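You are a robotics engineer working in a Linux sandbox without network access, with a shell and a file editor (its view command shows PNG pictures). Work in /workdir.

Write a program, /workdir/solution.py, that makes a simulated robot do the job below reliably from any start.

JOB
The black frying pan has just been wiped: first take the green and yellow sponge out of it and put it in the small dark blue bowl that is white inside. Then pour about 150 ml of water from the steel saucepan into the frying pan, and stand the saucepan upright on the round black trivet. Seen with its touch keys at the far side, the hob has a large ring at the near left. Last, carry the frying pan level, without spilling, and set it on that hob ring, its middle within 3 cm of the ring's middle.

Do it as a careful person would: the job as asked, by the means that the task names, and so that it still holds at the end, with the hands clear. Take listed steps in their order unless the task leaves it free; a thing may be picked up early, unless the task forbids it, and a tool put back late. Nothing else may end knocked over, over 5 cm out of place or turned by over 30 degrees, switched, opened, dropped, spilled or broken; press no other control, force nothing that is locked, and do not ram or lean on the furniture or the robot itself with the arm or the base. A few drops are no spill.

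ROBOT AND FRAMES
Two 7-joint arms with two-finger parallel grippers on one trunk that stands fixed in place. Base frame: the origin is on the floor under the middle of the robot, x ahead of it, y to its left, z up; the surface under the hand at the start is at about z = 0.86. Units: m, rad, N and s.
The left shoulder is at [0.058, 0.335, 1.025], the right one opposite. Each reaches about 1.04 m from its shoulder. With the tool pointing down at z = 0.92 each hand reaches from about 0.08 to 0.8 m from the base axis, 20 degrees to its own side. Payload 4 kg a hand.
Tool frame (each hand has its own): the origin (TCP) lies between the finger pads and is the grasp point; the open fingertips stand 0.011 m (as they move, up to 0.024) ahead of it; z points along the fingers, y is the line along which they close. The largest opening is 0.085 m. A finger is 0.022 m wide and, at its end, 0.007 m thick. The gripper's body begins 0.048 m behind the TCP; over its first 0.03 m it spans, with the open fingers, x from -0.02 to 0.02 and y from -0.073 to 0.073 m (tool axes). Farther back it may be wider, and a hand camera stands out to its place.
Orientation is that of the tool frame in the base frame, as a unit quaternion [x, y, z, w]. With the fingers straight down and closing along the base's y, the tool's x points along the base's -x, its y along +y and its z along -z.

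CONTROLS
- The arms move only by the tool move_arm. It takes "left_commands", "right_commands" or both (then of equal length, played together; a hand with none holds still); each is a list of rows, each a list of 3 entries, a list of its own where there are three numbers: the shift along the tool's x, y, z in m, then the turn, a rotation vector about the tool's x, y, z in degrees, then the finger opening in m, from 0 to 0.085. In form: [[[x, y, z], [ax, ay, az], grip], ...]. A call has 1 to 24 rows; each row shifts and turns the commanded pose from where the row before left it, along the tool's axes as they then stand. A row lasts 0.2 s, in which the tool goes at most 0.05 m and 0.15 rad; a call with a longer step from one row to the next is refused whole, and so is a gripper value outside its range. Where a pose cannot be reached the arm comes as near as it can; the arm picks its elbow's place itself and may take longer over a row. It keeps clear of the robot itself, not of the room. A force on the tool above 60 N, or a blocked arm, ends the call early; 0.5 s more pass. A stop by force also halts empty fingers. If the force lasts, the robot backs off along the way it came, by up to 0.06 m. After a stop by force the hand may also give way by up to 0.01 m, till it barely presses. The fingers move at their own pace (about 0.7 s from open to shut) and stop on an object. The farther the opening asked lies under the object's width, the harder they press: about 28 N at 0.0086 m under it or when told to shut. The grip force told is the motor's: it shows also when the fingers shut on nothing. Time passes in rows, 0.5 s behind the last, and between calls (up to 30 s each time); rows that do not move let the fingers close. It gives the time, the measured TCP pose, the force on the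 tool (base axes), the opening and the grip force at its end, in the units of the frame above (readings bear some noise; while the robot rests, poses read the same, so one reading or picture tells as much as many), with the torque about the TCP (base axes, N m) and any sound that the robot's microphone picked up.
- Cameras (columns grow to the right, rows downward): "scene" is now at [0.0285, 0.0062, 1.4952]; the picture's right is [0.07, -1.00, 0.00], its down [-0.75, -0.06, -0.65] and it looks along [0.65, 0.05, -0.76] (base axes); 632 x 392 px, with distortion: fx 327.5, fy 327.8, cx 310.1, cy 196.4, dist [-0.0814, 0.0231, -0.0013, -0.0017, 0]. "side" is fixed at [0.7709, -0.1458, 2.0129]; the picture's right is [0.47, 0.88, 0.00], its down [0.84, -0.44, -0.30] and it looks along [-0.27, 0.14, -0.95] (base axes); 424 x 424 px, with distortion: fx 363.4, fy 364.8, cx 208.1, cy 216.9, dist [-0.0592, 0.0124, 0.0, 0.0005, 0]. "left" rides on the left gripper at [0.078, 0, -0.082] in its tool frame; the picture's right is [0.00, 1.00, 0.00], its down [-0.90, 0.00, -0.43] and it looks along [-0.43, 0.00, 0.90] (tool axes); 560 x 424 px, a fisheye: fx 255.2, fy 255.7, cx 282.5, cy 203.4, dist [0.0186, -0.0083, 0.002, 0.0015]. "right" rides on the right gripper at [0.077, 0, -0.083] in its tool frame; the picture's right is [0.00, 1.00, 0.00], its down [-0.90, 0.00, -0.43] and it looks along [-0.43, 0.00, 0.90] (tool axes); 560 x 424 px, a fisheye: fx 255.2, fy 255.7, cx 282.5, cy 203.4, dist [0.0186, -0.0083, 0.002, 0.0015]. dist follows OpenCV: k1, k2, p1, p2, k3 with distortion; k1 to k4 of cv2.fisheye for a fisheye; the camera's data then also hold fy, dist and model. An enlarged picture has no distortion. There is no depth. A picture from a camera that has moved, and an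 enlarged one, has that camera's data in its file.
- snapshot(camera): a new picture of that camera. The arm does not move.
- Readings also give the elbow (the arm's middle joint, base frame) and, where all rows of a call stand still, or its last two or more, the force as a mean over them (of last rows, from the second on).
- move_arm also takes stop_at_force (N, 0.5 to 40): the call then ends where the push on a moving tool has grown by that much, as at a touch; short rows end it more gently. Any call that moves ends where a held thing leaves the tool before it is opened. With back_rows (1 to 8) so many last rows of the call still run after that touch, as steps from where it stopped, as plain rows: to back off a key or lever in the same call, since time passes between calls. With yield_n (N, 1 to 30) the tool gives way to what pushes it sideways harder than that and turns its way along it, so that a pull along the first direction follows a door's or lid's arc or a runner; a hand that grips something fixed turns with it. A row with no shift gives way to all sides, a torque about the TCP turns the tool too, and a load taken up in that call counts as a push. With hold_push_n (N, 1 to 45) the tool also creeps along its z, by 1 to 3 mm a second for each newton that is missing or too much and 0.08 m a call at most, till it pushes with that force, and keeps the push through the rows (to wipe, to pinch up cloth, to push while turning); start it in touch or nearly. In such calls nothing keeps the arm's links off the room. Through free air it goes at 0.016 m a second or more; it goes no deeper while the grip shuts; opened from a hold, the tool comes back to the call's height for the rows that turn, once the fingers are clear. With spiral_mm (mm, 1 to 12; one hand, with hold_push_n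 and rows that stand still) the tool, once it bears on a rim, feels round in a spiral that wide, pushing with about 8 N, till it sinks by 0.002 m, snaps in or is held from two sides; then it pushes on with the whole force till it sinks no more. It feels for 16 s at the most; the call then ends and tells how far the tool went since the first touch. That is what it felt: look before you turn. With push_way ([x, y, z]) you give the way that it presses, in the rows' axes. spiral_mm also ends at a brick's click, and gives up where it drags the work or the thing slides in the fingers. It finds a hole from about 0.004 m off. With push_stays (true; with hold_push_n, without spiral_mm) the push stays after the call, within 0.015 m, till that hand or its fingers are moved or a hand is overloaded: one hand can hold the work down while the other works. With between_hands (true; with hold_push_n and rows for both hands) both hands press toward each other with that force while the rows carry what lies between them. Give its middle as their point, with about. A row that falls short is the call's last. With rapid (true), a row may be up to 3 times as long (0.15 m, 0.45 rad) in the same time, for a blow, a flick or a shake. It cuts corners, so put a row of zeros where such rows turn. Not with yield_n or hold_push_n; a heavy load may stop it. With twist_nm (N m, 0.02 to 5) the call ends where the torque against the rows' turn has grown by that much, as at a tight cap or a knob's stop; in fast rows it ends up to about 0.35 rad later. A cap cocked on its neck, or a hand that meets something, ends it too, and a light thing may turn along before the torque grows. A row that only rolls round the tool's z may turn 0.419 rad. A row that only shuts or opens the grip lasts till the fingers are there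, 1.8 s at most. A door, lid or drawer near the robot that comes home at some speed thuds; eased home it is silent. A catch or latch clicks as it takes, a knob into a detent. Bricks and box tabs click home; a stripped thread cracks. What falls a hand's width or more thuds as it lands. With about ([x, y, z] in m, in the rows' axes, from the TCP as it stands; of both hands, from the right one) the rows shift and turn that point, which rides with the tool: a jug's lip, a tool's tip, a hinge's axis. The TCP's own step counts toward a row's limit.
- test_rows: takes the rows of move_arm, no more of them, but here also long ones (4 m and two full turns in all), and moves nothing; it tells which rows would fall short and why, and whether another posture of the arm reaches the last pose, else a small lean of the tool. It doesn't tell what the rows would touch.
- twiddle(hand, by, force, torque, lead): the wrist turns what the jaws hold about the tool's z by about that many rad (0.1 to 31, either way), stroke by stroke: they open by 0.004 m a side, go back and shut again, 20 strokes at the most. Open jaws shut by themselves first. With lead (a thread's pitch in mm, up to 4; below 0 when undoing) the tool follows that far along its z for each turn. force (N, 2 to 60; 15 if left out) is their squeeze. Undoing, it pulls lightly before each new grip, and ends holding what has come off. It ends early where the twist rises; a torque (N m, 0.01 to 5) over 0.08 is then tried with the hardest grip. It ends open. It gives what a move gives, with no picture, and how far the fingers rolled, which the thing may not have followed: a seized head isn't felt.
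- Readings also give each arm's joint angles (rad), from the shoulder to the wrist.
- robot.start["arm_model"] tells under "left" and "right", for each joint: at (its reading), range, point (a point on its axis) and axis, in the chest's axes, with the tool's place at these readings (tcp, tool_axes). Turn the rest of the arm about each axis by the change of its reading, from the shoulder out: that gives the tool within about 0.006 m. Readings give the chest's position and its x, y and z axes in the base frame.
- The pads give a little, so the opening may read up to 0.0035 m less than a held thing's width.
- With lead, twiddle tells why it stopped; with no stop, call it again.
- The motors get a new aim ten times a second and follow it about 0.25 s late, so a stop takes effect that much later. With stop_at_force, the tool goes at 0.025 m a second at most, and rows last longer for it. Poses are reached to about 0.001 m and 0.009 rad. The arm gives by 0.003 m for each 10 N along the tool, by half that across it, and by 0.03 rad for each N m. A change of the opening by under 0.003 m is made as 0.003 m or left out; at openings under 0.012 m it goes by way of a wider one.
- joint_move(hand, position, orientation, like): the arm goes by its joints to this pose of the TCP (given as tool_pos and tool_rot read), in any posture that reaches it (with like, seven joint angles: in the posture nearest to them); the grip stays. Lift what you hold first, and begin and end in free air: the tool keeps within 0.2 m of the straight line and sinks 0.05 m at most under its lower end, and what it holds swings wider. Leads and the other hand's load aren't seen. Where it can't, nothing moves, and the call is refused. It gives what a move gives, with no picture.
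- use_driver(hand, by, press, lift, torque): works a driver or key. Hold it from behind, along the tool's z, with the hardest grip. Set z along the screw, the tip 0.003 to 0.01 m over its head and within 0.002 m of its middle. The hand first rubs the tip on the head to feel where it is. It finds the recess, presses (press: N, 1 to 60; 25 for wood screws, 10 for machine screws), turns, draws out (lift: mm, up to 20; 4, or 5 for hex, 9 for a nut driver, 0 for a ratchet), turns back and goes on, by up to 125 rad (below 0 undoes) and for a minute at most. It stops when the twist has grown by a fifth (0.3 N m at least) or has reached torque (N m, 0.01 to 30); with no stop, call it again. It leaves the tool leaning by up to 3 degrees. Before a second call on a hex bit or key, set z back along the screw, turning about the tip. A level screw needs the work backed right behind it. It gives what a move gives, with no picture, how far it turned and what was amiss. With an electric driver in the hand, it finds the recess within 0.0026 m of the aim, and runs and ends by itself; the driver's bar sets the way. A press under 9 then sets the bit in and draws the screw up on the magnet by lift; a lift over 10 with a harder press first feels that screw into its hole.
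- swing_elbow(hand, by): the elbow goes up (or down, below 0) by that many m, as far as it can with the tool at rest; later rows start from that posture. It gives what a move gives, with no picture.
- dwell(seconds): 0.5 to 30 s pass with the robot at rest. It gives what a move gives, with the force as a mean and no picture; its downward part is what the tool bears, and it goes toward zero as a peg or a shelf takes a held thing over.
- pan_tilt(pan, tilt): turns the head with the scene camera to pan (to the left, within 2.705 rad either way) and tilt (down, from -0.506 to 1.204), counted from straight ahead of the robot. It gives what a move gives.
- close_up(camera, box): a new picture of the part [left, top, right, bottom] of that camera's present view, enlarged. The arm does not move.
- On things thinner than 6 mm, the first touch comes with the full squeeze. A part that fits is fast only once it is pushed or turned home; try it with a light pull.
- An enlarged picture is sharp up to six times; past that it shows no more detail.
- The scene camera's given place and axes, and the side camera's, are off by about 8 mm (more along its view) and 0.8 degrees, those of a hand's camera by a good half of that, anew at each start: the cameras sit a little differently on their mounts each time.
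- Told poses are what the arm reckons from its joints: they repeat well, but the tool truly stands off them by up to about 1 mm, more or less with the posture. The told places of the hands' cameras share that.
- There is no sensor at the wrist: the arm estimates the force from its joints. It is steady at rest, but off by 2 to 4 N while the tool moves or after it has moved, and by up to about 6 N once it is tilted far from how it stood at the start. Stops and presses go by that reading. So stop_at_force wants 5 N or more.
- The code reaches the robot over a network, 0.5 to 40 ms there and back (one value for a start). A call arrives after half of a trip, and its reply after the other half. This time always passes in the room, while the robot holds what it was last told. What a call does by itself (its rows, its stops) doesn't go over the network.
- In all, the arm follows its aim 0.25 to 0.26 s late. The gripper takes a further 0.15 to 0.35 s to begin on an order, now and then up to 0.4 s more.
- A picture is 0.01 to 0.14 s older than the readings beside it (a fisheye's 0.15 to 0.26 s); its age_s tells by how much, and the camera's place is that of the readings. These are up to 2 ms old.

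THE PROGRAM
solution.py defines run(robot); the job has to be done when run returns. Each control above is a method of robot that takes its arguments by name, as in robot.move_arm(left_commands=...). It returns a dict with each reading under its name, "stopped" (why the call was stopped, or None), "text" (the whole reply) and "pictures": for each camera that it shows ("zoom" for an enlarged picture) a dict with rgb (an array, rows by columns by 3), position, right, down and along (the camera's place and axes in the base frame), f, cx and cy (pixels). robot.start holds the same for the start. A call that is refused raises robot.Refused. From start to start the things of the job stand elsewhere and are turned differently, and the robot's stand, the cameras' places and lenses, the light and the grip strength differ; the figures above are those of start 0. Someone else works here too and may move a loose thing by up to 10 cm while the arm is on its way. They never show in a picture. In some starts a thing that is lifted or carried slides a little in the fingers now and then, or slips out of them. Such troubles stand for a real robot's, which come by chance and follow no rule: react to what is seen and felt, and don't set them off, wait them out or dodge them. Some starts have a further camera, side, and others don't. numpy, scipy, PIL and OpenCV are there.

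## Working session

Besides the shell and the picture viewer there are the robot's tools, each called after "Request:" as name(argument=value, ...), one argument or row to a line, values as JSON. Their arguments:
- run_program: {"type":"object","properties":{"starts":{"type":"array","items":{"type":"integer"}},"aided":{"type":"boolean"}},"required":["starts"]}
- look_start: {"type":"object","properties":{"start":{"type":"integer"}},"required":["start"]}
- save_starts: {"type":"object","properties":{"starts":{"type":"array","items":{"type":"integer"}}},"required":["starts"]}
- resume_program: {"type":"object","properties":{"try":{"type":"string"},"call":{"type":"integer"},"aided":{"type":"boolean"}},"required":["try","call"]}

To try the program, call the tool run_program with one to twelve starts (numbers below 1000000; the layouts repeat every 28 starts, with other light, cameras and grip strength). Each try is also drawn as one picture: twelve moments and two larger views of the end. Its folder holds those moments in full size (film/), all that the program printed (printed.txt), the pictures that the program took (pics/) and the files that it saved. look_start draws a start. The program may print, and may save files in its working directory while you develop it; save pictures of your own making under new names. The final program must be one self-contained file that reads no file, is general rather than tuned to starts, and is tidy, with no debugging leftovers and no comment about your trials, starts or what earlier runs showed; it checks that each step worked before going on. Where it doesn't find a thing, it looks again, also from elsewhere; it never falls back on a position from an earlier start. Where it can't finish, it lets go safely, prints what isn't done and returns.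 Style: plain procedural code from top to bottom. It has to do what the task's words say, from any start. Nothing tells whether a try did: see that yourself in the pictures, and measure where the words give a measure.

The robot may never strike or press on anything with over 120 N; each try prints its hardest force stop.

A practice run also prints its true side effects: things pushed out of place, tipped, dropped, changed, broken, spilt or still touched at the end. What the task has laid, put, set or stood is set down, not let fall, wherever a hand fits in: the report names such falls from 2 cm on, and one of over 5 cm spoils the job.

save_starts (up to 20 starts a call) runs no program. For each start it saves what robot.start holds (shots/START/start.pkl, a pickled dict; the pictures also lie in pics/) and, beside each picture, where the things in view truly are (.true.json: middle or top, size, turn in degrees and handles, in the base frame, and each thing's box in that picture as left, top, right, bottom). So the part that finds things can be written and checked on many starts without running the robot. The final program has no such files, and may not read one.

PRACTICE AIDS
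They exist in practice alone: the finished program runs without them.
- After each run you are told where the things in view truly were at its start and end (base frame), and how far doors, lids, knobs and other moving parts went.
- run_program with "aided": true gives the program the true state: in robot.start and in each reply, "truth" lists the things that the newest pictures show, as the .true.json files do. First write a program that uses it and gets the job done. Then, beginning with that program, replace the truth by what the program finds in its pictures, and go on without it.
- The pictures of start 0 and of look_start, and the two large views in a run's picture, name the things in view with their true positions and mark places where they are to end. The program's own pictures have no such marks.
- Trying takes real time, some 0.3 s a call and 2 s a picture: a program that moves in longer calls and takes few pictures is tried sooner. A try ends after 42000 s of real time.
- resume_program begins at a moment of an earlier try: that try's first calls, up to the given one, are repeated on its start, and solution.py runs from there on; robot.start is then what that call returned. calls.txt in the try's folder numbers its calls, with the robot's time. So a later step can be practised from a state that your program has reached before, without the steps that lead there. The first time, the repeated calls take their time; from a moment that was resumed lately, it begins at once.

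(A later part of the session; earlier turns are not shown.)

View /workdir/dev/m.png

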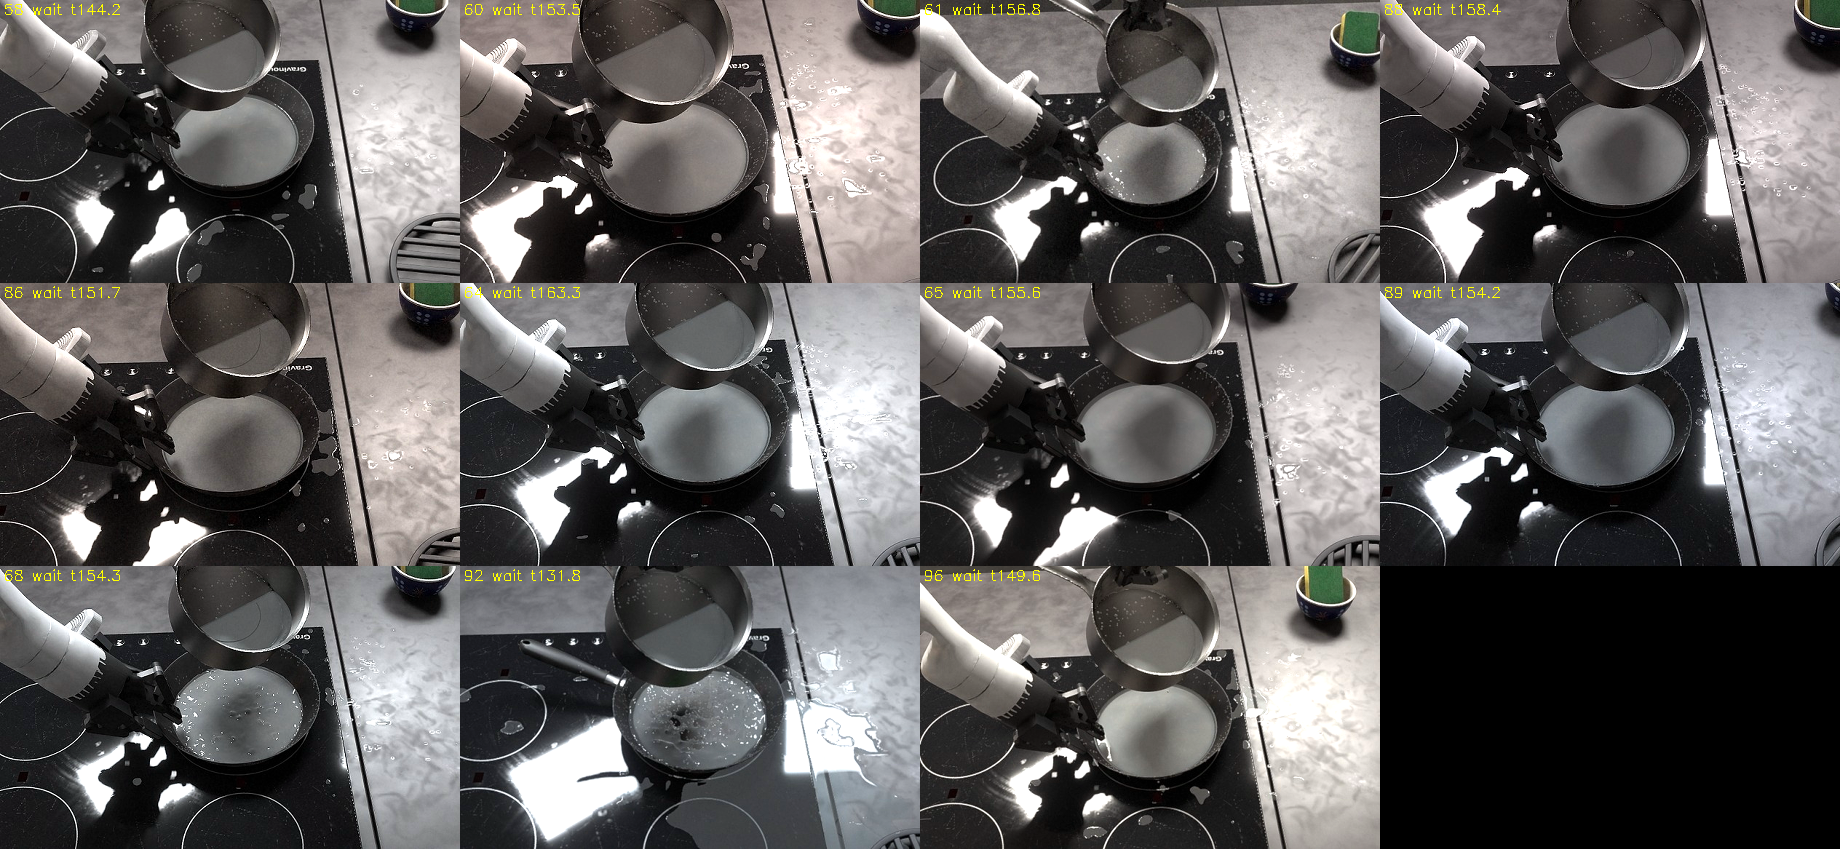

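```bash
cd /workdir/dev; wc -l *.py; cat build.sh; cat p1_base.py
```

```text
    19 e1.py
   110 e10.py
    93 e11.py
    30 e2.py
    36 e3.py
   102 e4.py
    43 e5.py
    37 e6.py
    18 e7.py
    25 e8.py
    13 e9.py
    29 geo.py
    60 hook.py
    16 k1.py
    22 k2.py
    43 kin.py
    55 lib0.py
    23 lib1.py
   950 main.py
    12 mont.py
    17 overview.py
   157 p1_base.py
    82 p2_find.py
   101 p3_held.py
   186 p4_arm.py
   424 p5_job.py
    11 pics.py
    50 q3.py
    14 survey.py
    10 t1.py
    13 t10.py
     8 t11.py
    16 t12.py
    76 t2.py
    26 t3.py
    47 t4.py
    19 t5.py
    14 t6.py
    16 t7.py
     9 t8.py
    20 t9.py
    18 table.py
    16 tq.py
    20 util.py
     8 zooms.py
  3114 total
cd /workdir; cat dev/p1_base.py dev/p2_find.py dev/p3_held.py dev/p4_arm.py dev/p5_job.py > dev/main.py; cat dev/main.py "$@" > solution.py
"""Put the sponge in the bowl, pour 150 ml from the saucepan into the frying pan,
stand the saucepan on the trivet and set the frying pan on the hob's near left ring.

Poses are 4 x 4 matrices in the base frame; angles are in degrees unless said otherwise.
"""
from itertools import product
from types import SimpleNamespace

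import cv2
import numpy as np
from scipy.spatial.transform import Rotation

UP = np.array([0.0, 0.0, 1.0])
HANDS = ("left", "right")
COUNTER, HOB, TRIVET_TOP = 0.860, 0.866, 0.878
POUR_ML = 150
POUR_SPEED = 0.0008  # tilts the saucepan by 0.2 degrees a second; a faster stream splashes

# Round things: the height they stand on, and their circular edges as (radius, height above that), the rim first.
FOOT = {"ring": HOB, "frying pan": HOB, "saucepan": COUNTER, "bowl": COUNTER, "trivet": COUNTER}
EDGES = {"ring": [(0.089, 0.0)],
         "frying pan": [(0.118, 0.041), (0.095, 0.005)],
         "saucepan": [(0.088, 0.089), (0.0835, 0.083)],
         "bowl": [(0.0545, 0.060)],
         "trivet": [(0.089, 0.017), (0.079, 0.017)]}
# A vessel's edges as the hand that holds it sees them: the rim, inner edges, and the outer corner of the base.
HELD_EDGES = {"frying pan": [(0.118, 0.041), (0.095, 0.005), (0.098, 0.002)],
              "saucepan": [(0.088, 0.089), (0.0835, 0.083), (0.0855, 0.005)]}
# The ends of each handle's middle line, as (radius, height).
HANDLE = {"frying pan": [(0.135, 0.043), (0.265, 0.066)], "saucepan": [(0.105, 0.075), (0.25, 0.093)]}
# The least scores for a thing sought anywhere, and for one sought near its last place.
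CLEARLY = {"ring": 0.55, "frying pan": 0.55, "saucepan": 0.45, "bowl": 0.62, "trivet": 0.33, "sponge": 0}
PARTLY = {"ring": 0.4, "frying pan": 0.3, "saucepan": 0.25, "bowl": 0.4, "trivet": 0.3, "sponge": 0}
HELD_CLEARLY = {"frying pan": 0.2, "saucepan": 0.32}
POT_RADIUS, POT_FLOOR = 0.0835, 0.0035  # the saucepan's inside
SPONGE_HEIGHT = 0.030

WRIST, REACH = 0.3095, 0.731  # from the wrist to the TCP; from the shoulder to the wrist at most
PARKED = np.array([-0.95, 0.25, 0.0, 1.2, 0.0, 1.45, 0.0])
HOVER = 1.06  # the TCP's height for a look from above
# The gripper as balls in the tool frame: x, y, z, radius.
GRIPPER = np.array([[0, 0.03, 0.005, 0.015], [0, -0.03, 0.005, 0.015], [0, 0.05, -0.06, 0.025], [0, -0.05, -0.06, 0.025],
                    [0.078, 0, -0.095, 0.03], [0, 0, -0.11, 0.042], [0, 0, -0.17, 0.048], [0, 0, -0.24, 0.055],
                    [0, 0, -0.31, 0.065]])


# ---------------------------------------------------------------- geometry

def unit(v):
    return v / (np.linalg.norm(v, axis=-1, keepdims=True) + 1e-12)


def heading(angle):
    a = np.radians(angle)
    return np.stack([np.cos(a), np.sin(a), 0 * a], -1)


def azimuth(v):
    return np.degrees(np.arctan2(v[1], v[0]))


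def apart(a, b):
    return np.hypot(a[0] - b[0], a[1] - b[1])


def shift(v):
    pose = np.eye(4)
    pose[:3, 3] = v
    return pose


def turn(axis, angle):
    pose = np.eye(4)
    pose[:3, :3] = Rotation.from_euler(axis, angle, degrees=True).as_matrix()
    return pose


def placed(pose, points):
    return points @ np.swapaxes(pose[..., :3, :3], -1, -2) + pose[..., None, :3, 3]


def circle(radius, height, count=96):
    return radius * heading(np.linspace(0, 360, count, endpoint=False)) + height * UP


def disc(radius, height, count=200):
    k = np.arange(count)
    return radius * np.sqrt((k[:, None] + 0.5) / count) * heading(137.5 * k) + height * UP


def maximise(score, start, spread, rounds=20):
    """Evolution strategy; score takes a batch of parameter rows."""
    random = np.random.default_rng(0)
    mean, covariance = np.array(start, float), np.diag(np.square(spread))
    for _ in range(rounds):
        trials = random.multivariate_normal(mean, covariance, 240)
        steps = trials[np.argsort(-score(trials))[:30]] - mean
        mean = mean + steps.mean(0)
        covariance = 0.4 * covariance + 0.6 * steps.T @ steps / len(steps)
    return mean


# ---------------------------------------------------------------- pictures

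def project(cam, points):
    x, y, z = np.moveaxis((points - cam["position"]) @ np.array([cam["right"], cam["down"], cam["along"]]).T, -1, 0)
    d = cam.get("dist", np.zeros(5))
    if cam.get("model") == "fisheye":
        r = np.hypot(x, y) + 1e-9
        t = np.arctan2(r, z)
        k = t * np.polyval([d[3], d[2], d[1], d[0], 1], t * t) / r
        x, y = x * k, y * k
    else:
        x, y = x / np.maximum(z, 0.01), y / np.maximum(z, 0.01)
        r2 = np.minimum(x * x + y * y, 2.0)
        k = np.polyval([d[4], d[1], d[0], 1], r2)
        x, y = (x * k + 2 * d[2] * x * y + d[3] * (r2 + 2 * x * x),
                y * k + 2 * d[3] * x * y + d[2] * (r2 + 2 * y * y))
    return np.stack([cam["f"] * x + cam["cx"], cam.get("fy", cam["f"]) * y + cam["cy"]], -1)


def sample(image, pixels):
    rows = pixels.reshape(-1, pixels.shape[-2], 2).astype(np.float32)
    parts = [cv2.remap(image, part, None, cv2.INTER_LINEAR) for part in np.array_split(rows, len(rows) // 30000 + 1)]
    return np.concatenate(parts).reshape(pixels.shape[:-1] + image.shape[2:])


def brightness(cam):
    return np.log(cam["rgb"].mean(2, dtype=np.float32) + 15)


def slopes(image, blur):
    return np.dstack(np.gradient(cv2.GaussianBlur(image, (0, 0), blur))[::-1])


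def edge_field(cam, blur):
    """Edge direction as a double-angle vector, of length near 1 on clear edges and lines."""
    gx, gy = np.moveaxis(slopes(brightness(cam), blur), -1, 0)
    if cam.get("model") == "fisheye":  # leave out the black border
        rows, columns = np.indices(gx.shape)
        gx, gy = np.array([gx, gy]) * (np.hypot(columns - cam["cx"], rows - cam["cy"]) < 1.13 * cam["f"] - 3 * blur)
    tensor = cv2.GaussianBlur(np.dstack([gx * gx - gy * gy, 2 * gx * gy, gx * gx + gy * gy]), (0, 0), blur)
    return tensor[..., :2] / (tensor[..., 2:] + (0.04 / blur) ** 2)


def normals(pixels):
    return unit(np.gradient(pixels, axis=-2))[..., ::-1] * [1, -1]


def edge_match(cam, field, curves):
    """For each point of the curves, how well an edge in the picture runs along it (-1 to 1)."""
    pixels = project(cam, curves)
    nx, ny = np.moveaxis(normals(pixels), -1, 0)
    found = sample(field, pixels)
    return found[..., 0] * (nx * nx - ny * ny) + found[..., 1] * 2 * nx * ny
```

```bash
cd /workdir/dev; cat p2_find.py p3_held.py
```

```text
# ---------------------------------------------------------------- things that stand

def likeness(cam, field, name, spot):
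    """How much the picture in and around a circle looks like the named thing (0 to 1)."""
    light = brightness(cam)
    radius, height = EDGES[name][0]

    def shade(points):
        return sample(light, project(cam, spot + points))

    inside = disc(0.78 * radius, height)
    bars = np.linalg.norm(sample(field, project(cam, spot + inside)).mean(0))
    if name == "ring":  # a thin bright line
        line = np.max([shade(circle(radius + d, 0)) for d in (-0.002, 0, 0.002)], 0)
        beside = np.maximum(shade(circle(radius - 0.009, 0)), shade(circle(radius + 0.009, 0)))
        measure = np.percentile(line - beside, 60) / 0.4
    elif name == "trivet":  # parallel bars
        measure = bars / 0.5
    elif name == "bowl":  # white inside, dark outside
        measure = np.percentile(shade(inside), 70) - np.percentile(shade(circle(0.047, 0.025)), 15)
    elif name == "saucepan":  # plain grey, like the counter
        measure = min((0.8 - abs(np.median(shade(inside)) - np.median(light))) / 0.45, 1.4 - 1.6 * bars)
    else:
        measure = 1.0
    return float(np.clip(measure, 0, 1))


def round_things(cam, name, near, within, by_looks):
    """Places of the named round thing around the foot point near, as (score, foot point), the best first."""
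    pixel = np.linalg.norm(near + EDGES[name][0][1] * UP - cam["position"]) / cam["f"]
    step = max(0.003, 1.3 * pixel)
    coarse, fine = edge_field(cam, 0.6 * step / pixel), edge_field(cam, max(0.8, 0.001 / pixel))

    def match(field, spots, count):
        each = [edge_match(cam, field, spots[..., None, :] + circle(r, h, count)).mean(-1) for r, h in EDGES[name]]
        return (np.mean(each, 0) + np.min(each, 0)) / 2

    ticks = np.arange(-within, within, step)
    grid = near + np.dstack(np.meshgrid(ticks, ticks, [0]))
    scores = np.array([match(coarse, row, 40) for row in grid], np.float32)
    peaks = (scores == cv2.dilate(scores, np.ones((7, 7)))) & (np.linalg.norm(grid - near, axis=-1) < within)
    found = []
    for spot in grid[peaks][np.argsort(-scores[peaks])[:12]]:
        spot = spot + maximise(lambda d: match(fine, spot + d, 64) - 0.02 * (d[:, 2] / (2 * pixel + 0.003)) ** 2,
                               np.zeros(3), [step, step, step], 8)
        score = match(fine, spot, 96) * (likeness(cam, fine, name, spot) if by_looks else 1)
        found.append((score, np.r_[spot[:2], near[2]]))
    return sorted(found, key=lambda item: -item[0])


def handle_scores(cam, name, spot):
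    """Evidence for the handle at each whole degree of azimuth: both of its sides show as edges."""
    field = edge_field(cam, 1.0)
    radius, height = np.linspace(*HANDLE[name], 24).T
    along = heading(np.arange(360.0))[:, None]
    middle = spot + radius[:, None] * along + height[:, None] * UP
    across = unit(np.cross(along, middle - cam["position"]))
    sides = [np.max([edge_match(cam, field, middle + side * half * across) for half in (0.006, 0.009, 0.012)], 0)
             for side in (-1, 1)]
    return np.minimum(*sides).mean(1)


def sponge_colours(cam):
    red, green, blue = np.moveaxis(np.log(cv2.GaussianBlur(cam["rgb"], (3, 3), 0).astype(np.float32) + 8), -1, 0)
    return (green - red > 0.2) & (green - blue > 0.12), (green - blue > 0.5) & (red - green < 0.3)


def sponge_in(cam, near, within):
    """The middle of the sponge's top, taken to be as high as near, and the azimuth of its long side; or None."""
    ticks = np.arange(-within, within, 0.002)
    grid = near + np.dstack(np.meshgrid(ticks, ticks, [0]))
    pixels = project(cam, grid)
    for mask in sponge_colours(cam):
        plan = cv2.morphologyEx(sample(mask.astype(np.uint8), pixels), cv2.MORPH_OPEN, np.ones((3, 3)))
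        _, labels, stats, _ = cv2.connectedComponentsWithStats(plan)
        for label in 1 + np.argsort(-stats[1:, cv2.CC_STAT_AREA])[:3]:
            (x, y), sides, angle = cv2.minAreaRect(np.float32(grid[labels == label][:, :2] * 1000))
            if 55 < max(sides) < 130 and 35 < min(sides) < 90:
                return np.array([x / 1000, y / 1000, near[2]]), angle if sides[0] > sides[1] else angle + 90
    return None


# ---------------------------------------------------------------- things in the hand

def in_sight(cam, tool, points):
    """Which points lie in the hand camera's picture and are not behind the shut fingers."""
    pixels = project(cam, points)
    inside = np.linalg.norm(pixels - [cam["cx"], cam["cy"]], axis=-1) < 1.1 * cam["f"]
    inside &= (pixels > 3).all(-1) & (pixels < np.array(cam["rgb"].shape[1::-1]) - 4).all(-1)
    eye, points = (cam["position"] - tool[:3, 3]) @ tool[:3, :3], (points - tool[:3, 3]) @ tool[:3, :3]
    part = (0.013 - eye[0]) / (points[..., 0] - eye[0])
    _, y, z = np.moveaxis(eye + part[..., None] * (points - eye), -1, 0)
    behind = (part > 0) & (part < 1) & (z < 0.03) & (abs(y) < np.where(z < -0.008, 0.018 - 1.5 * z, 0.018))
    return inside & ~behind


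def past_rim(eye, points, name):
    """How far outside the vessel's rim the lines of sight to the points pass; all in the vessel's frame."""
    radius, height = EDGES[name][0]
    crossing = points + (eye - points) * (height - points[..., 2:]) / (eye[..., 2:] - points[..., 2:])
    return np.linalg.norm(crossing[..., :2], axis=-1) - radius


def wedge_ml(depth, slope):
    """Water in the saucepan whose surface is depth above the floor's middle and tilted by slope."""
    x = (np.arange(400) / 200 - 0.9975) * POT_RADIUS
    return 1e6 * 2 * POT_RADIUS * np.mean(2 * np.sqrt(POT_RADIUS ** 2 - x * x) * np.maximum(depth - x * slope, 0))


def brim_tilt(ml):
    """The tilt at which the saucepan begins to run over when it holds this much."""
    tilts = np.arange(80.0, 5.0, -1.0)
    radius, height = EDGES["saucepan"][0]
    brims = [wedge_ml(height - POT_FLOOR - radius * slope, slope) for slope in np.tan(np.radians(tilts))]
    return float(np.interp(ml, brims, tilts))


def water_edge(depth, gradient):
    """The water's outline in the saucepan's frame: 72 points on the wall, then 40 across the floor."""
    slope, uphill = np.linalg.norm(gradient, axis=1)[:, None] + 1e-6, azimuth(gradient.T)[:, None]
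    end = np.degrees(np.arccos(np.clip(depth / slope / POT_RADIUS, -1, 1)))
    wall = POT_RADIUS * heading(uphill + end + (180 - end) * np.linspace(0, 2, 72))
    points = np.hstack([wall, np.linspace(wall[:, -1], wall[:, 0], 42, axis=1)[:, 1:-1]])
    points[..., 2] = POT_FLOOR + depth - (points[..., :2] * gradient[:, None]).sum(-1)
    return points


def fit_held(cam, tool, name, guess):
    """Fit the held vessel to the hand camera's picture: its pose, the fit's score, and the saucepan's water in ml.

    The unknowns are a shift along the tool's axes, two tilts about the grip, and the water's depth and slosh.
    """
    spread = np.array([0.004, 0.004, 0.006, 0.04, 0.05, 0.1, 0.012, 0.012])
    grip = np.linalg.solve(guess, tool[:, 3])[:3]
    curves = np.array([circle(r, h, 128) for r, h in HELD_EDGES[name]])
    blue_green = np.log(cam["rgb"].astype(np.float32) + 8) @ np.float32([-1, 0.5, 0.5])

    def poses(x):
        found = np.tile(guess, (len(x), 1, 1))
        found[:, :3, :3] = guess[:3, :3] @ Rotation.from_rotvec(x[:, 3:5] @ np.eye(3)[:2]).as_matrix()
        found[:, :3, 3] = placed(tool, x[:, :3]) - found[:, :3, :3] @ grip
        return found

    def gradient(pose, x):
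        return pose[..., 2, :2] / pose[..., 2, 2:3] + x[..., 6:]

    def eyes(pose):
        return (cam["position"] - pose[:, None, :3, 3]) @ pose[:, :3, :3]

    def outline(x):
        pose = poses(x)
        eye, points = eyes(pose), placed(pose[:, None], curves)
        seen, past = in_sight(cam, tool, points), past_rim(eye[:, None], curves, name)
        outer_side = (curves[2] * (eye - curves[2]))[..., :2].sum(-1) > 0
        seen[:, 1] &= past[:, 1] < -0.004
        seen[:, 2] &= (past[:, 2] < -0.004) | (past[:, 2] > 0.005) & outer_side
        return (edge_match(cam, field, points) * seen).sum((1, 2)) / (0.5 * seen.sum((1, 2)) + 100)

    def water(x):
        pose = poses(x)
        inner = water_edge(x[:, 5:6], gradient(pose, x))
        points = placed(pose, inner)
        pixels = project(cam, points)
        seen = (past_rim(eyes(pose), inner, name) < -0.004) & in_sight(cam, tool, points)
        seen[:, 72:] &= np.linalg.norm(inner[:, 71] - inner[:, 0], axis=-1)[:, None] > 0.04
        each = np.tanh((sample(tint, pixels) * normals(pixels)).sum(-1)) + 0.5 * edge_match(cam, field, points)
        return (each * seen).sum(1) / (seen.sum(1) + 10)

    def likely(x):
        return sum(part(x) for part in parts) - 0.004 * ((x / spread) ** 2).sum(1)

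    x, parts = np.zeros(8), [outline]
    for blur, reach in ((3.0, 1.2), (2.5, 0.7), (1.3, 0.3)):
        field, tint = edge_field(cam, blur), 40 * blur * slopes(blue_green, 1.2 * blur)
        x = maximise(likely, x, reach * spread * np.r_[np.ones(5), 0.04, 1, 1], 14)
        if name == "saucepan" and water not in parts:
            trials = np.tile(np.r_[x[:5], 0, 0, 0], (250, 1))
            trials[:, 5] = np.linspace(-0.9 * POT_RADIUS * np.linalg.norm(gradient(guess, x)), 0.05, 250)
            x, parts = trials[water(trials).argmax()], [outline, water]
    pose = poses(x[None])[0]
    return pose, min(part(x[None])[0] for part in parts), wedge_ml(x[5], np.linalg.norm(gradient(pose, x)))
```

```bash
cd /workdir/dev; cat p4_arm.py hook.py
```

```text
# ---------------------------------------------------------------- planning

def arm_model(start, hand):
    model = start["arm_model"][hand]
    origin, axes = np.array(start["chest position"]), np.array(start["chest axes"])
    tool = shift(np.array(model["tcp"]) @ axes + origin)
    tool[:3, :3] = Rotation.from_matrix((np.array(model["tool_axes"]) @ axes).T).as_matrix()
    points = np.array(model["point"]) @ axes + origin
    low, high = np.array(model["range"]).T
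    return SimpleNamespace(at=np.array(model["at"]), low=low, high=high, points=points, shoulder=points[1],
                           axes=unit(np.array(model["axis"]) @ axes), tool=tool)


def forward(arm, joints):
    """The tool's pose and the Jacobian."""
    turns = Rotation.from_rotvec(arm.axes * (joints - arm.at)[:, None]).as_matrix()
    link, points, axes = np.eye(4), np.empty((7, 3)), np.empty((7, 3))
    for i in range(7):
        points[i], axes[i] = link[:3, :3] @ arm.points[i] + link[:3, 3], link[:3, :3] @ arm.axes[i]
        link[:3, :3] = link[:3, :3] @ turns[i]
        link[:3, 3] = points[i] - link[:3, :3] @ arm.points[i]
    tool = link @ arm.tool
    return tool, np.vstack([np.cross(axes, tool[:3, 3] - points).T, axes.T])


def inverse(arm, joints, pose):
    """Joint angles for the pose, with the elbow up, and their least distance from a limit (rad; -1 if none)."""
    weights = np.array([1, 1, 1, 0.3, 0.3, 0.3])
    for _ in range(40):
        tool, jacobian = forward(arm, joints)
        error = weights * np.r_[pose[:3, 3] - tool[:3, 3], Rotation.from_matrix(pose[:3, :3] @ tool[:3, :3].T).as_rotvec()]
        jacobian = weights[:, None] * jacobian
        pseudo = jacobian.T @ np.linalg.inv(jacobian @ jacobian.T + 1e-4 * np.eye(6))
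        wish = -0.5 * joints[2] * np.eye(7)[2]
        step = pseudo @ (error - jacobian @ wish) + wish
        if abs(step).max() < 0.01 and np.linalg.norm(error) < 0.001:
            return joints, min((joints - arm.low).min(), (arm.high - joints).min())
        joints = np.clip(joints + step * min(1, 0.4 / abs(step).max()), arm.low, arm.high)
    return joints, -1.0


def wrist_offset(arm, pose):
    return pose[:3, 3] - WRIST * pose[:3, 2] - arm.shoulder


def pulled_in(arm, pose):
    """The pose, drawn level toward the shoulder as far as easy reach needs."""
    offset = wrist_offset(arm, pose)
    excess = np.hypot(*offset[:2]) - np.sqrt((REACH - 0.025) ** 2 - offset[2] ** 2)
    return shift(-max(excess, 0) * heading(azimuth(offset))) @ pose


def hovering(arm, pose):
    return pulled_in(arm, shift((HOVER - pose[2, 3]) * UP) @ pose)


def between(a, b, part):
    pose = shift(a[:3, 3] + part * (b[:3, 3] - a[:3, 3]))
    swing = Rotation.from_matrix(a[:3, :3].T @ b[:3, :3]).as_rotvec()
    pose[:3, :3] = a[:3, :3] @ Rotation.from_rotvec(part * swing).as_matrix()
    return pose


def separation(a, b):
    return np.linalg.norm(a[:3, 3] - b[:3, 3]), np.degrees(Rotation.from_matrix(a[:3, :3].T @ b[:3, :3]).magnitude())


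def joint_room(arm, path, joints=None):
    """The least room to a joint limit along the path, and the posture to begin it in."""
    if max(np.linalg.norm(wrist_offset(arm, pose)) for pose in path) > REACH:
        return -1.0, None
    seeds = [np.array([0, 0.6, 0, 1.35, 0, 1.2, roll]) for roll in (-1.6, 1.6)] if joints is None else [np.array(joints)]
    first, room = max((inverse(arm, seed, path[0]) for seed in seeds), key=lambda found: found[1])
    joints = first
    for a, b in zip(path, path[1:]):
        for part in (0.5, 1.0):
            if room > 0:
                joints, here = inverse(arm, joints, between(a, b, part))
                room = min(room, here)
    return room, first


def crowding(bot, poses, names):
    """A cost that grows as the gripper, at these poses, comes near the named things."""
    posts = []
    for name in names:
        posts.append([*bot.place[name], *EDGES[name][0]])
        if name in HANDLE:
            posts += [[*bot.place[name] + r * heading(bot.facing[name]), 0.015, h + 0.008]
                      for r, h in np.linspace(*HANDLE[name], 6)]
    posts, poses = np.array(posts), np.array(poses)
    offsets = placed(poses, GRIPPER[:, :3])[:, :, None] - posts[:, :3]
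    outside = np.maximum([np.linalg.norm(offsets[..., :2], axis=-1) - posts[:, 3], offsets[..., 2] - posts[:, 4]], 0)
    gap = (np.linalg.norm(outside, axis=0) - GRIPPER[:, 3:]).min()
    return 100 * max(0, 0.025 - gap)


def choose(bot, route, choices, from_here=False):
    """Of the plans that route makes from the choices, the cheapest that leaves the joints room; or None."""
    best, best_cost = None, np.inf
    for plan, choice in sorted(((route(bot, *choice), choice) for choice in choices), key=lambda pair: pair[0].cost):
        if plan.cost >= best_cost:
            break
        joints = bot.now[plan.hand + "_joint angles"] if from_here else None
        room, plan.joints = joint_room(bot.arm[plan.hand], plan.path, joints)
        cost = plan.cost + 3 * max(0, 0.6 - room)
        if room > 0.2 and cost < best_cost:
            best, best_cost, plan.choice = plan, cost, choice
    return best


# ---------------------------------------------------------------- moving

def tool_pose(bot, hand):
    pose = shift(bot.now[hand + "_tool_pos"])
    pose[:3, :3] = Rotation.from_quat(bot.now[hand + "_tool_rot"]).as_matrix()
    return pose


def play(bot, hand, poses, **options):
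    """One call through the poses; gives why it stopped, or None."""
    rows = []
    for pose in poses:
        step = np.linalg.solve(bot.aim[hand], pose)
        swing = Rotation.from_matrix(step[:3, :3]).as_rotvec(degrees=True)
        rows.append([step[:3, 3].tolist(), swing.tolist(), bot.grip[hand]])
        bot.aim[hand] = pose
    bot.now = bot.robot.move_arm(**{hand + "_commands": rows}, **options)
    distance, angle = separation(tool_pose(bot, hand), bot.aim[hand])
    stopped = bot.now["stopped"] or ("the arm fell short" if distance > 0.012 or angle > 5 else None)
    if stopped:
        bot.aim[hand] = tool_pose(bot, hand)
    return stopped


def move(bot, hand, goal, speed=0.12, hold=np.eye(4)):
    """Ease to the goal in a straight line; with hold (the tool's pose in a load's frame) it is the load's goal."""
    start = bot.aim[hand] @ np.linalg.inv(hold)
    distance, angle = separation(start, goal)
    rows = 7.5 * max(distance / speed, angle / min(40, 350 * speed), 0.7)
    legs = int(np.ceil(rows / 24))
    ease = np.linspace(0, 1, int(np.ceil(rows / legs)) + 1)[1:]
    for leg in range(legs):
        stopped = play(bot, hand, [between(start, goal, (leg + s * s * (3 - 2 * s)) / legs) @ hold for s in ease])
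        if stopped:
            raise RuntimeError(stopped)


def feel_to(bot, hand, goal, force):
    """Creep to the goal; tells whether a touch ended it."""
    start = bot.aim[hand]
    parts = np.linspace(0, 1, int(np.clip(separation(start, goal)[0] / 0.004, 3, 24)) + 1)[1:]
    return play(bot, hand, [between(start, goal, part) for part in parts], stop_at_force=force) is not None


def set_grip(bot, hand, opening):
    bot.grip[hand] = opening
    play(bot, hand, [bot.aim[hand]] * 3)


def swing_to(bot, hand, pose, joints):
    bot.now = bot.robot.joint_move(hand=hand, position=pose[:3, 3].tolist(), like=joints.tolist(),
                                   orientation=Rotation.from_matrix(pose[:3, :3]).as_quat().tolist())
    bot.aim[hand] = tool_pose(bot, hand)
    if separation(bot.aim[hand], pose)[0] > 0.02:
        raise RuntimeError("the %s arm did not arrive" % hand)


def park(bot, hand):
    """Take the empty hand up and out to its side, out of the head camera's view."""
    pose = forward(bot.arm[hand], PARKED)[0]
    if separation(bot.aim[hand], pose)[0] > 0.02:
        if bot.aim[hand][2, 3] < HOVER - 0.01:
            move(bot, hand, hovering(bot.arm[hand], bot.aim[hand]))
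        swing_to(bot, hand, pose, PARKED)


def park_both(bot):
    for hand in HANDS:
        park(bot, hand)


def picture(bot, camera):
    return bot.robot.snapshot(camera=camera)["pictures"][camera]




# ======== practice only
import pickle as _pk, time as _time
_LOG = []
_B = {}
_TN = {"frying pan": ("frying pan", .0745), "saucepan": ("saucepan", .083), "bowl": ("navy flowered bowl", 0), "trivet": ("trivet", 0), "sponge": ("sponge", 0), "ring": ("hob back right ring", 0)}
def _true(name, truth):
    n, off = _TN[name]
    for t in truth or []:
        if t["name"] == n and ("centre" in t or name in ("ring", "trivet")):
            return np.array(t.get("centre", t.get("top"))) - off * heading(t.get("yaw", 0.)), t
    return None, None
def picture(bot, camera):
    r = bot.robot.snapshot(camera=camera); cam = r["pictures"][camera]; _B["bot"] = bot
    _LOG.append(dict(camera=camera, cam=cam, truth=r.get("truth"), now={k: v for k, v in bot.now.items() if k not in ("pictures", "truth", "arm_model")}, calls=[]))
    return cam
def _wrap(fn, show):
    def f(*a, **k):
        t = _time.process_time(); out = fn(*a, **k); show(out, _time.process_time() - t, *a); return out
    return f
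def _s_round(out, dt, cam, name, near, within, by_looks):
    _LOG[-1]["calls"].append(("round", name, near.copy(), within, by_looks)); c, t = _true(name, _LOG[-1]["truth"])
    print("  #%d %s %s" % (len(_LOG) - 1, _LOG[-1]["camera"], name), [("%.2f" % s, np.round((p - (near if c is None else c))[:2] * 1000).astype(int).tolist()) for s, p in out[:2]], "NOTRUTH" if c is None else "")
round_things = _wrap(round_things, _s_round)
def _s_handle(out, dt, bot, cam, name):
    _LOG[-1]["calls"].append(("handle", name, bot.place[name].copy())); c, t = _true(name, _LOG[-1]["truth"])
    print("     handle", bot.facing[name], t and t["yaw"])
note_handle = _wrap(note_handle, _s_handle)
def _s_sponge(out, dt, cam, near, within):
    _LOG[-1]["calls"].append(("sponge", near.copy(), within)); c, t = _true("sponge", _LOG[-1]["truth"])
    print("  #%d %s sponge" % (len(_LOG) - 1, _LOG[-1]["camera"]), out and (np.round((out[0] - (near if c is None else c))[:2] * 1000), round(out[1])))
sponge_in = _wrap(sponge_in, _s_sponge)
def _s_pose(out, dt, cam, tool, name, guess):
    _LOG[-1]["calls"].append(("held", name, tool, guess, _B["bot"].load.first_hold)); c, t = _true(name, _LOG[-1]["truth"]); n = _B["bot"].now; h = _LOG[-1]["camera"]
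    print("  #%d t %.0f held %s score %.2f change %.1f mm %.1f deg z %.0f tilt %.1f true %s foot %s w %s fz %s ml %.0f brim %.1f" % (len(_LOG) - 1, n["time_s"], name, out[1], 1000 * separation(out[0], guess)[0], separation(out[0], guess)[1], 1000 * np.linalg.solve(out[0], tool[:, 3])[2], np.degrees(np.arccos(out[0][2, 2])), t and t["tilt"], t and t["foot_top_z"][0], n[h + "_width"], n[h + "_wrist_force"][2], out[2], brim_tilt(out[2])))
fit_held = _wrap(fit_held, _s_pose)
def _s_choose(out, dt, bot, route, *a):
    print("  plan", route.__name__, out and (out.choice, round(out.cost, 2), np.round(out.joints, 1).tolist()), "%.1fs" % dt)
choose = _wrap(choose, _s_choose)
def _s_feel(out, dt, bot, hand, goal, force):
    print("  feel t", bot.now["time_s"], out, "left %.1f mm" % (1000 * separation(tool_pose(bot, hand), goal)[0]), bot.now[hand + "_wrist_force"], bot.now["stopped"])
feel_to = _wrap(feel_to, _s_feel)
def _s_grip(out, dt, bot, hand, opening):
    print("  grip", opening, bot.now[hand + "_width"], bot.now[hand + "_grasp_force"], bot.now[hand + "_joint angles"])
set_grip = _wrap(set_grip, _s_grip)
_run = run
def run(robot):
    import builtins
    lines = []; show = builtins.print
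    def quiet(*a):
        s = " ".join(str(x) for x in a); lines.append(s)
        if not s.startswith("  "): show(s)
    globals()["print"] = quiet
    try:
        _run(robot)
    except Exception:
        import traceback; quiet(traceback.format_exc())
    finally:
        _pk.dump(_LOG, open("log.pkl", "wb")); open("log.txt", "w").write("\n".join(lines) + "\n")
```

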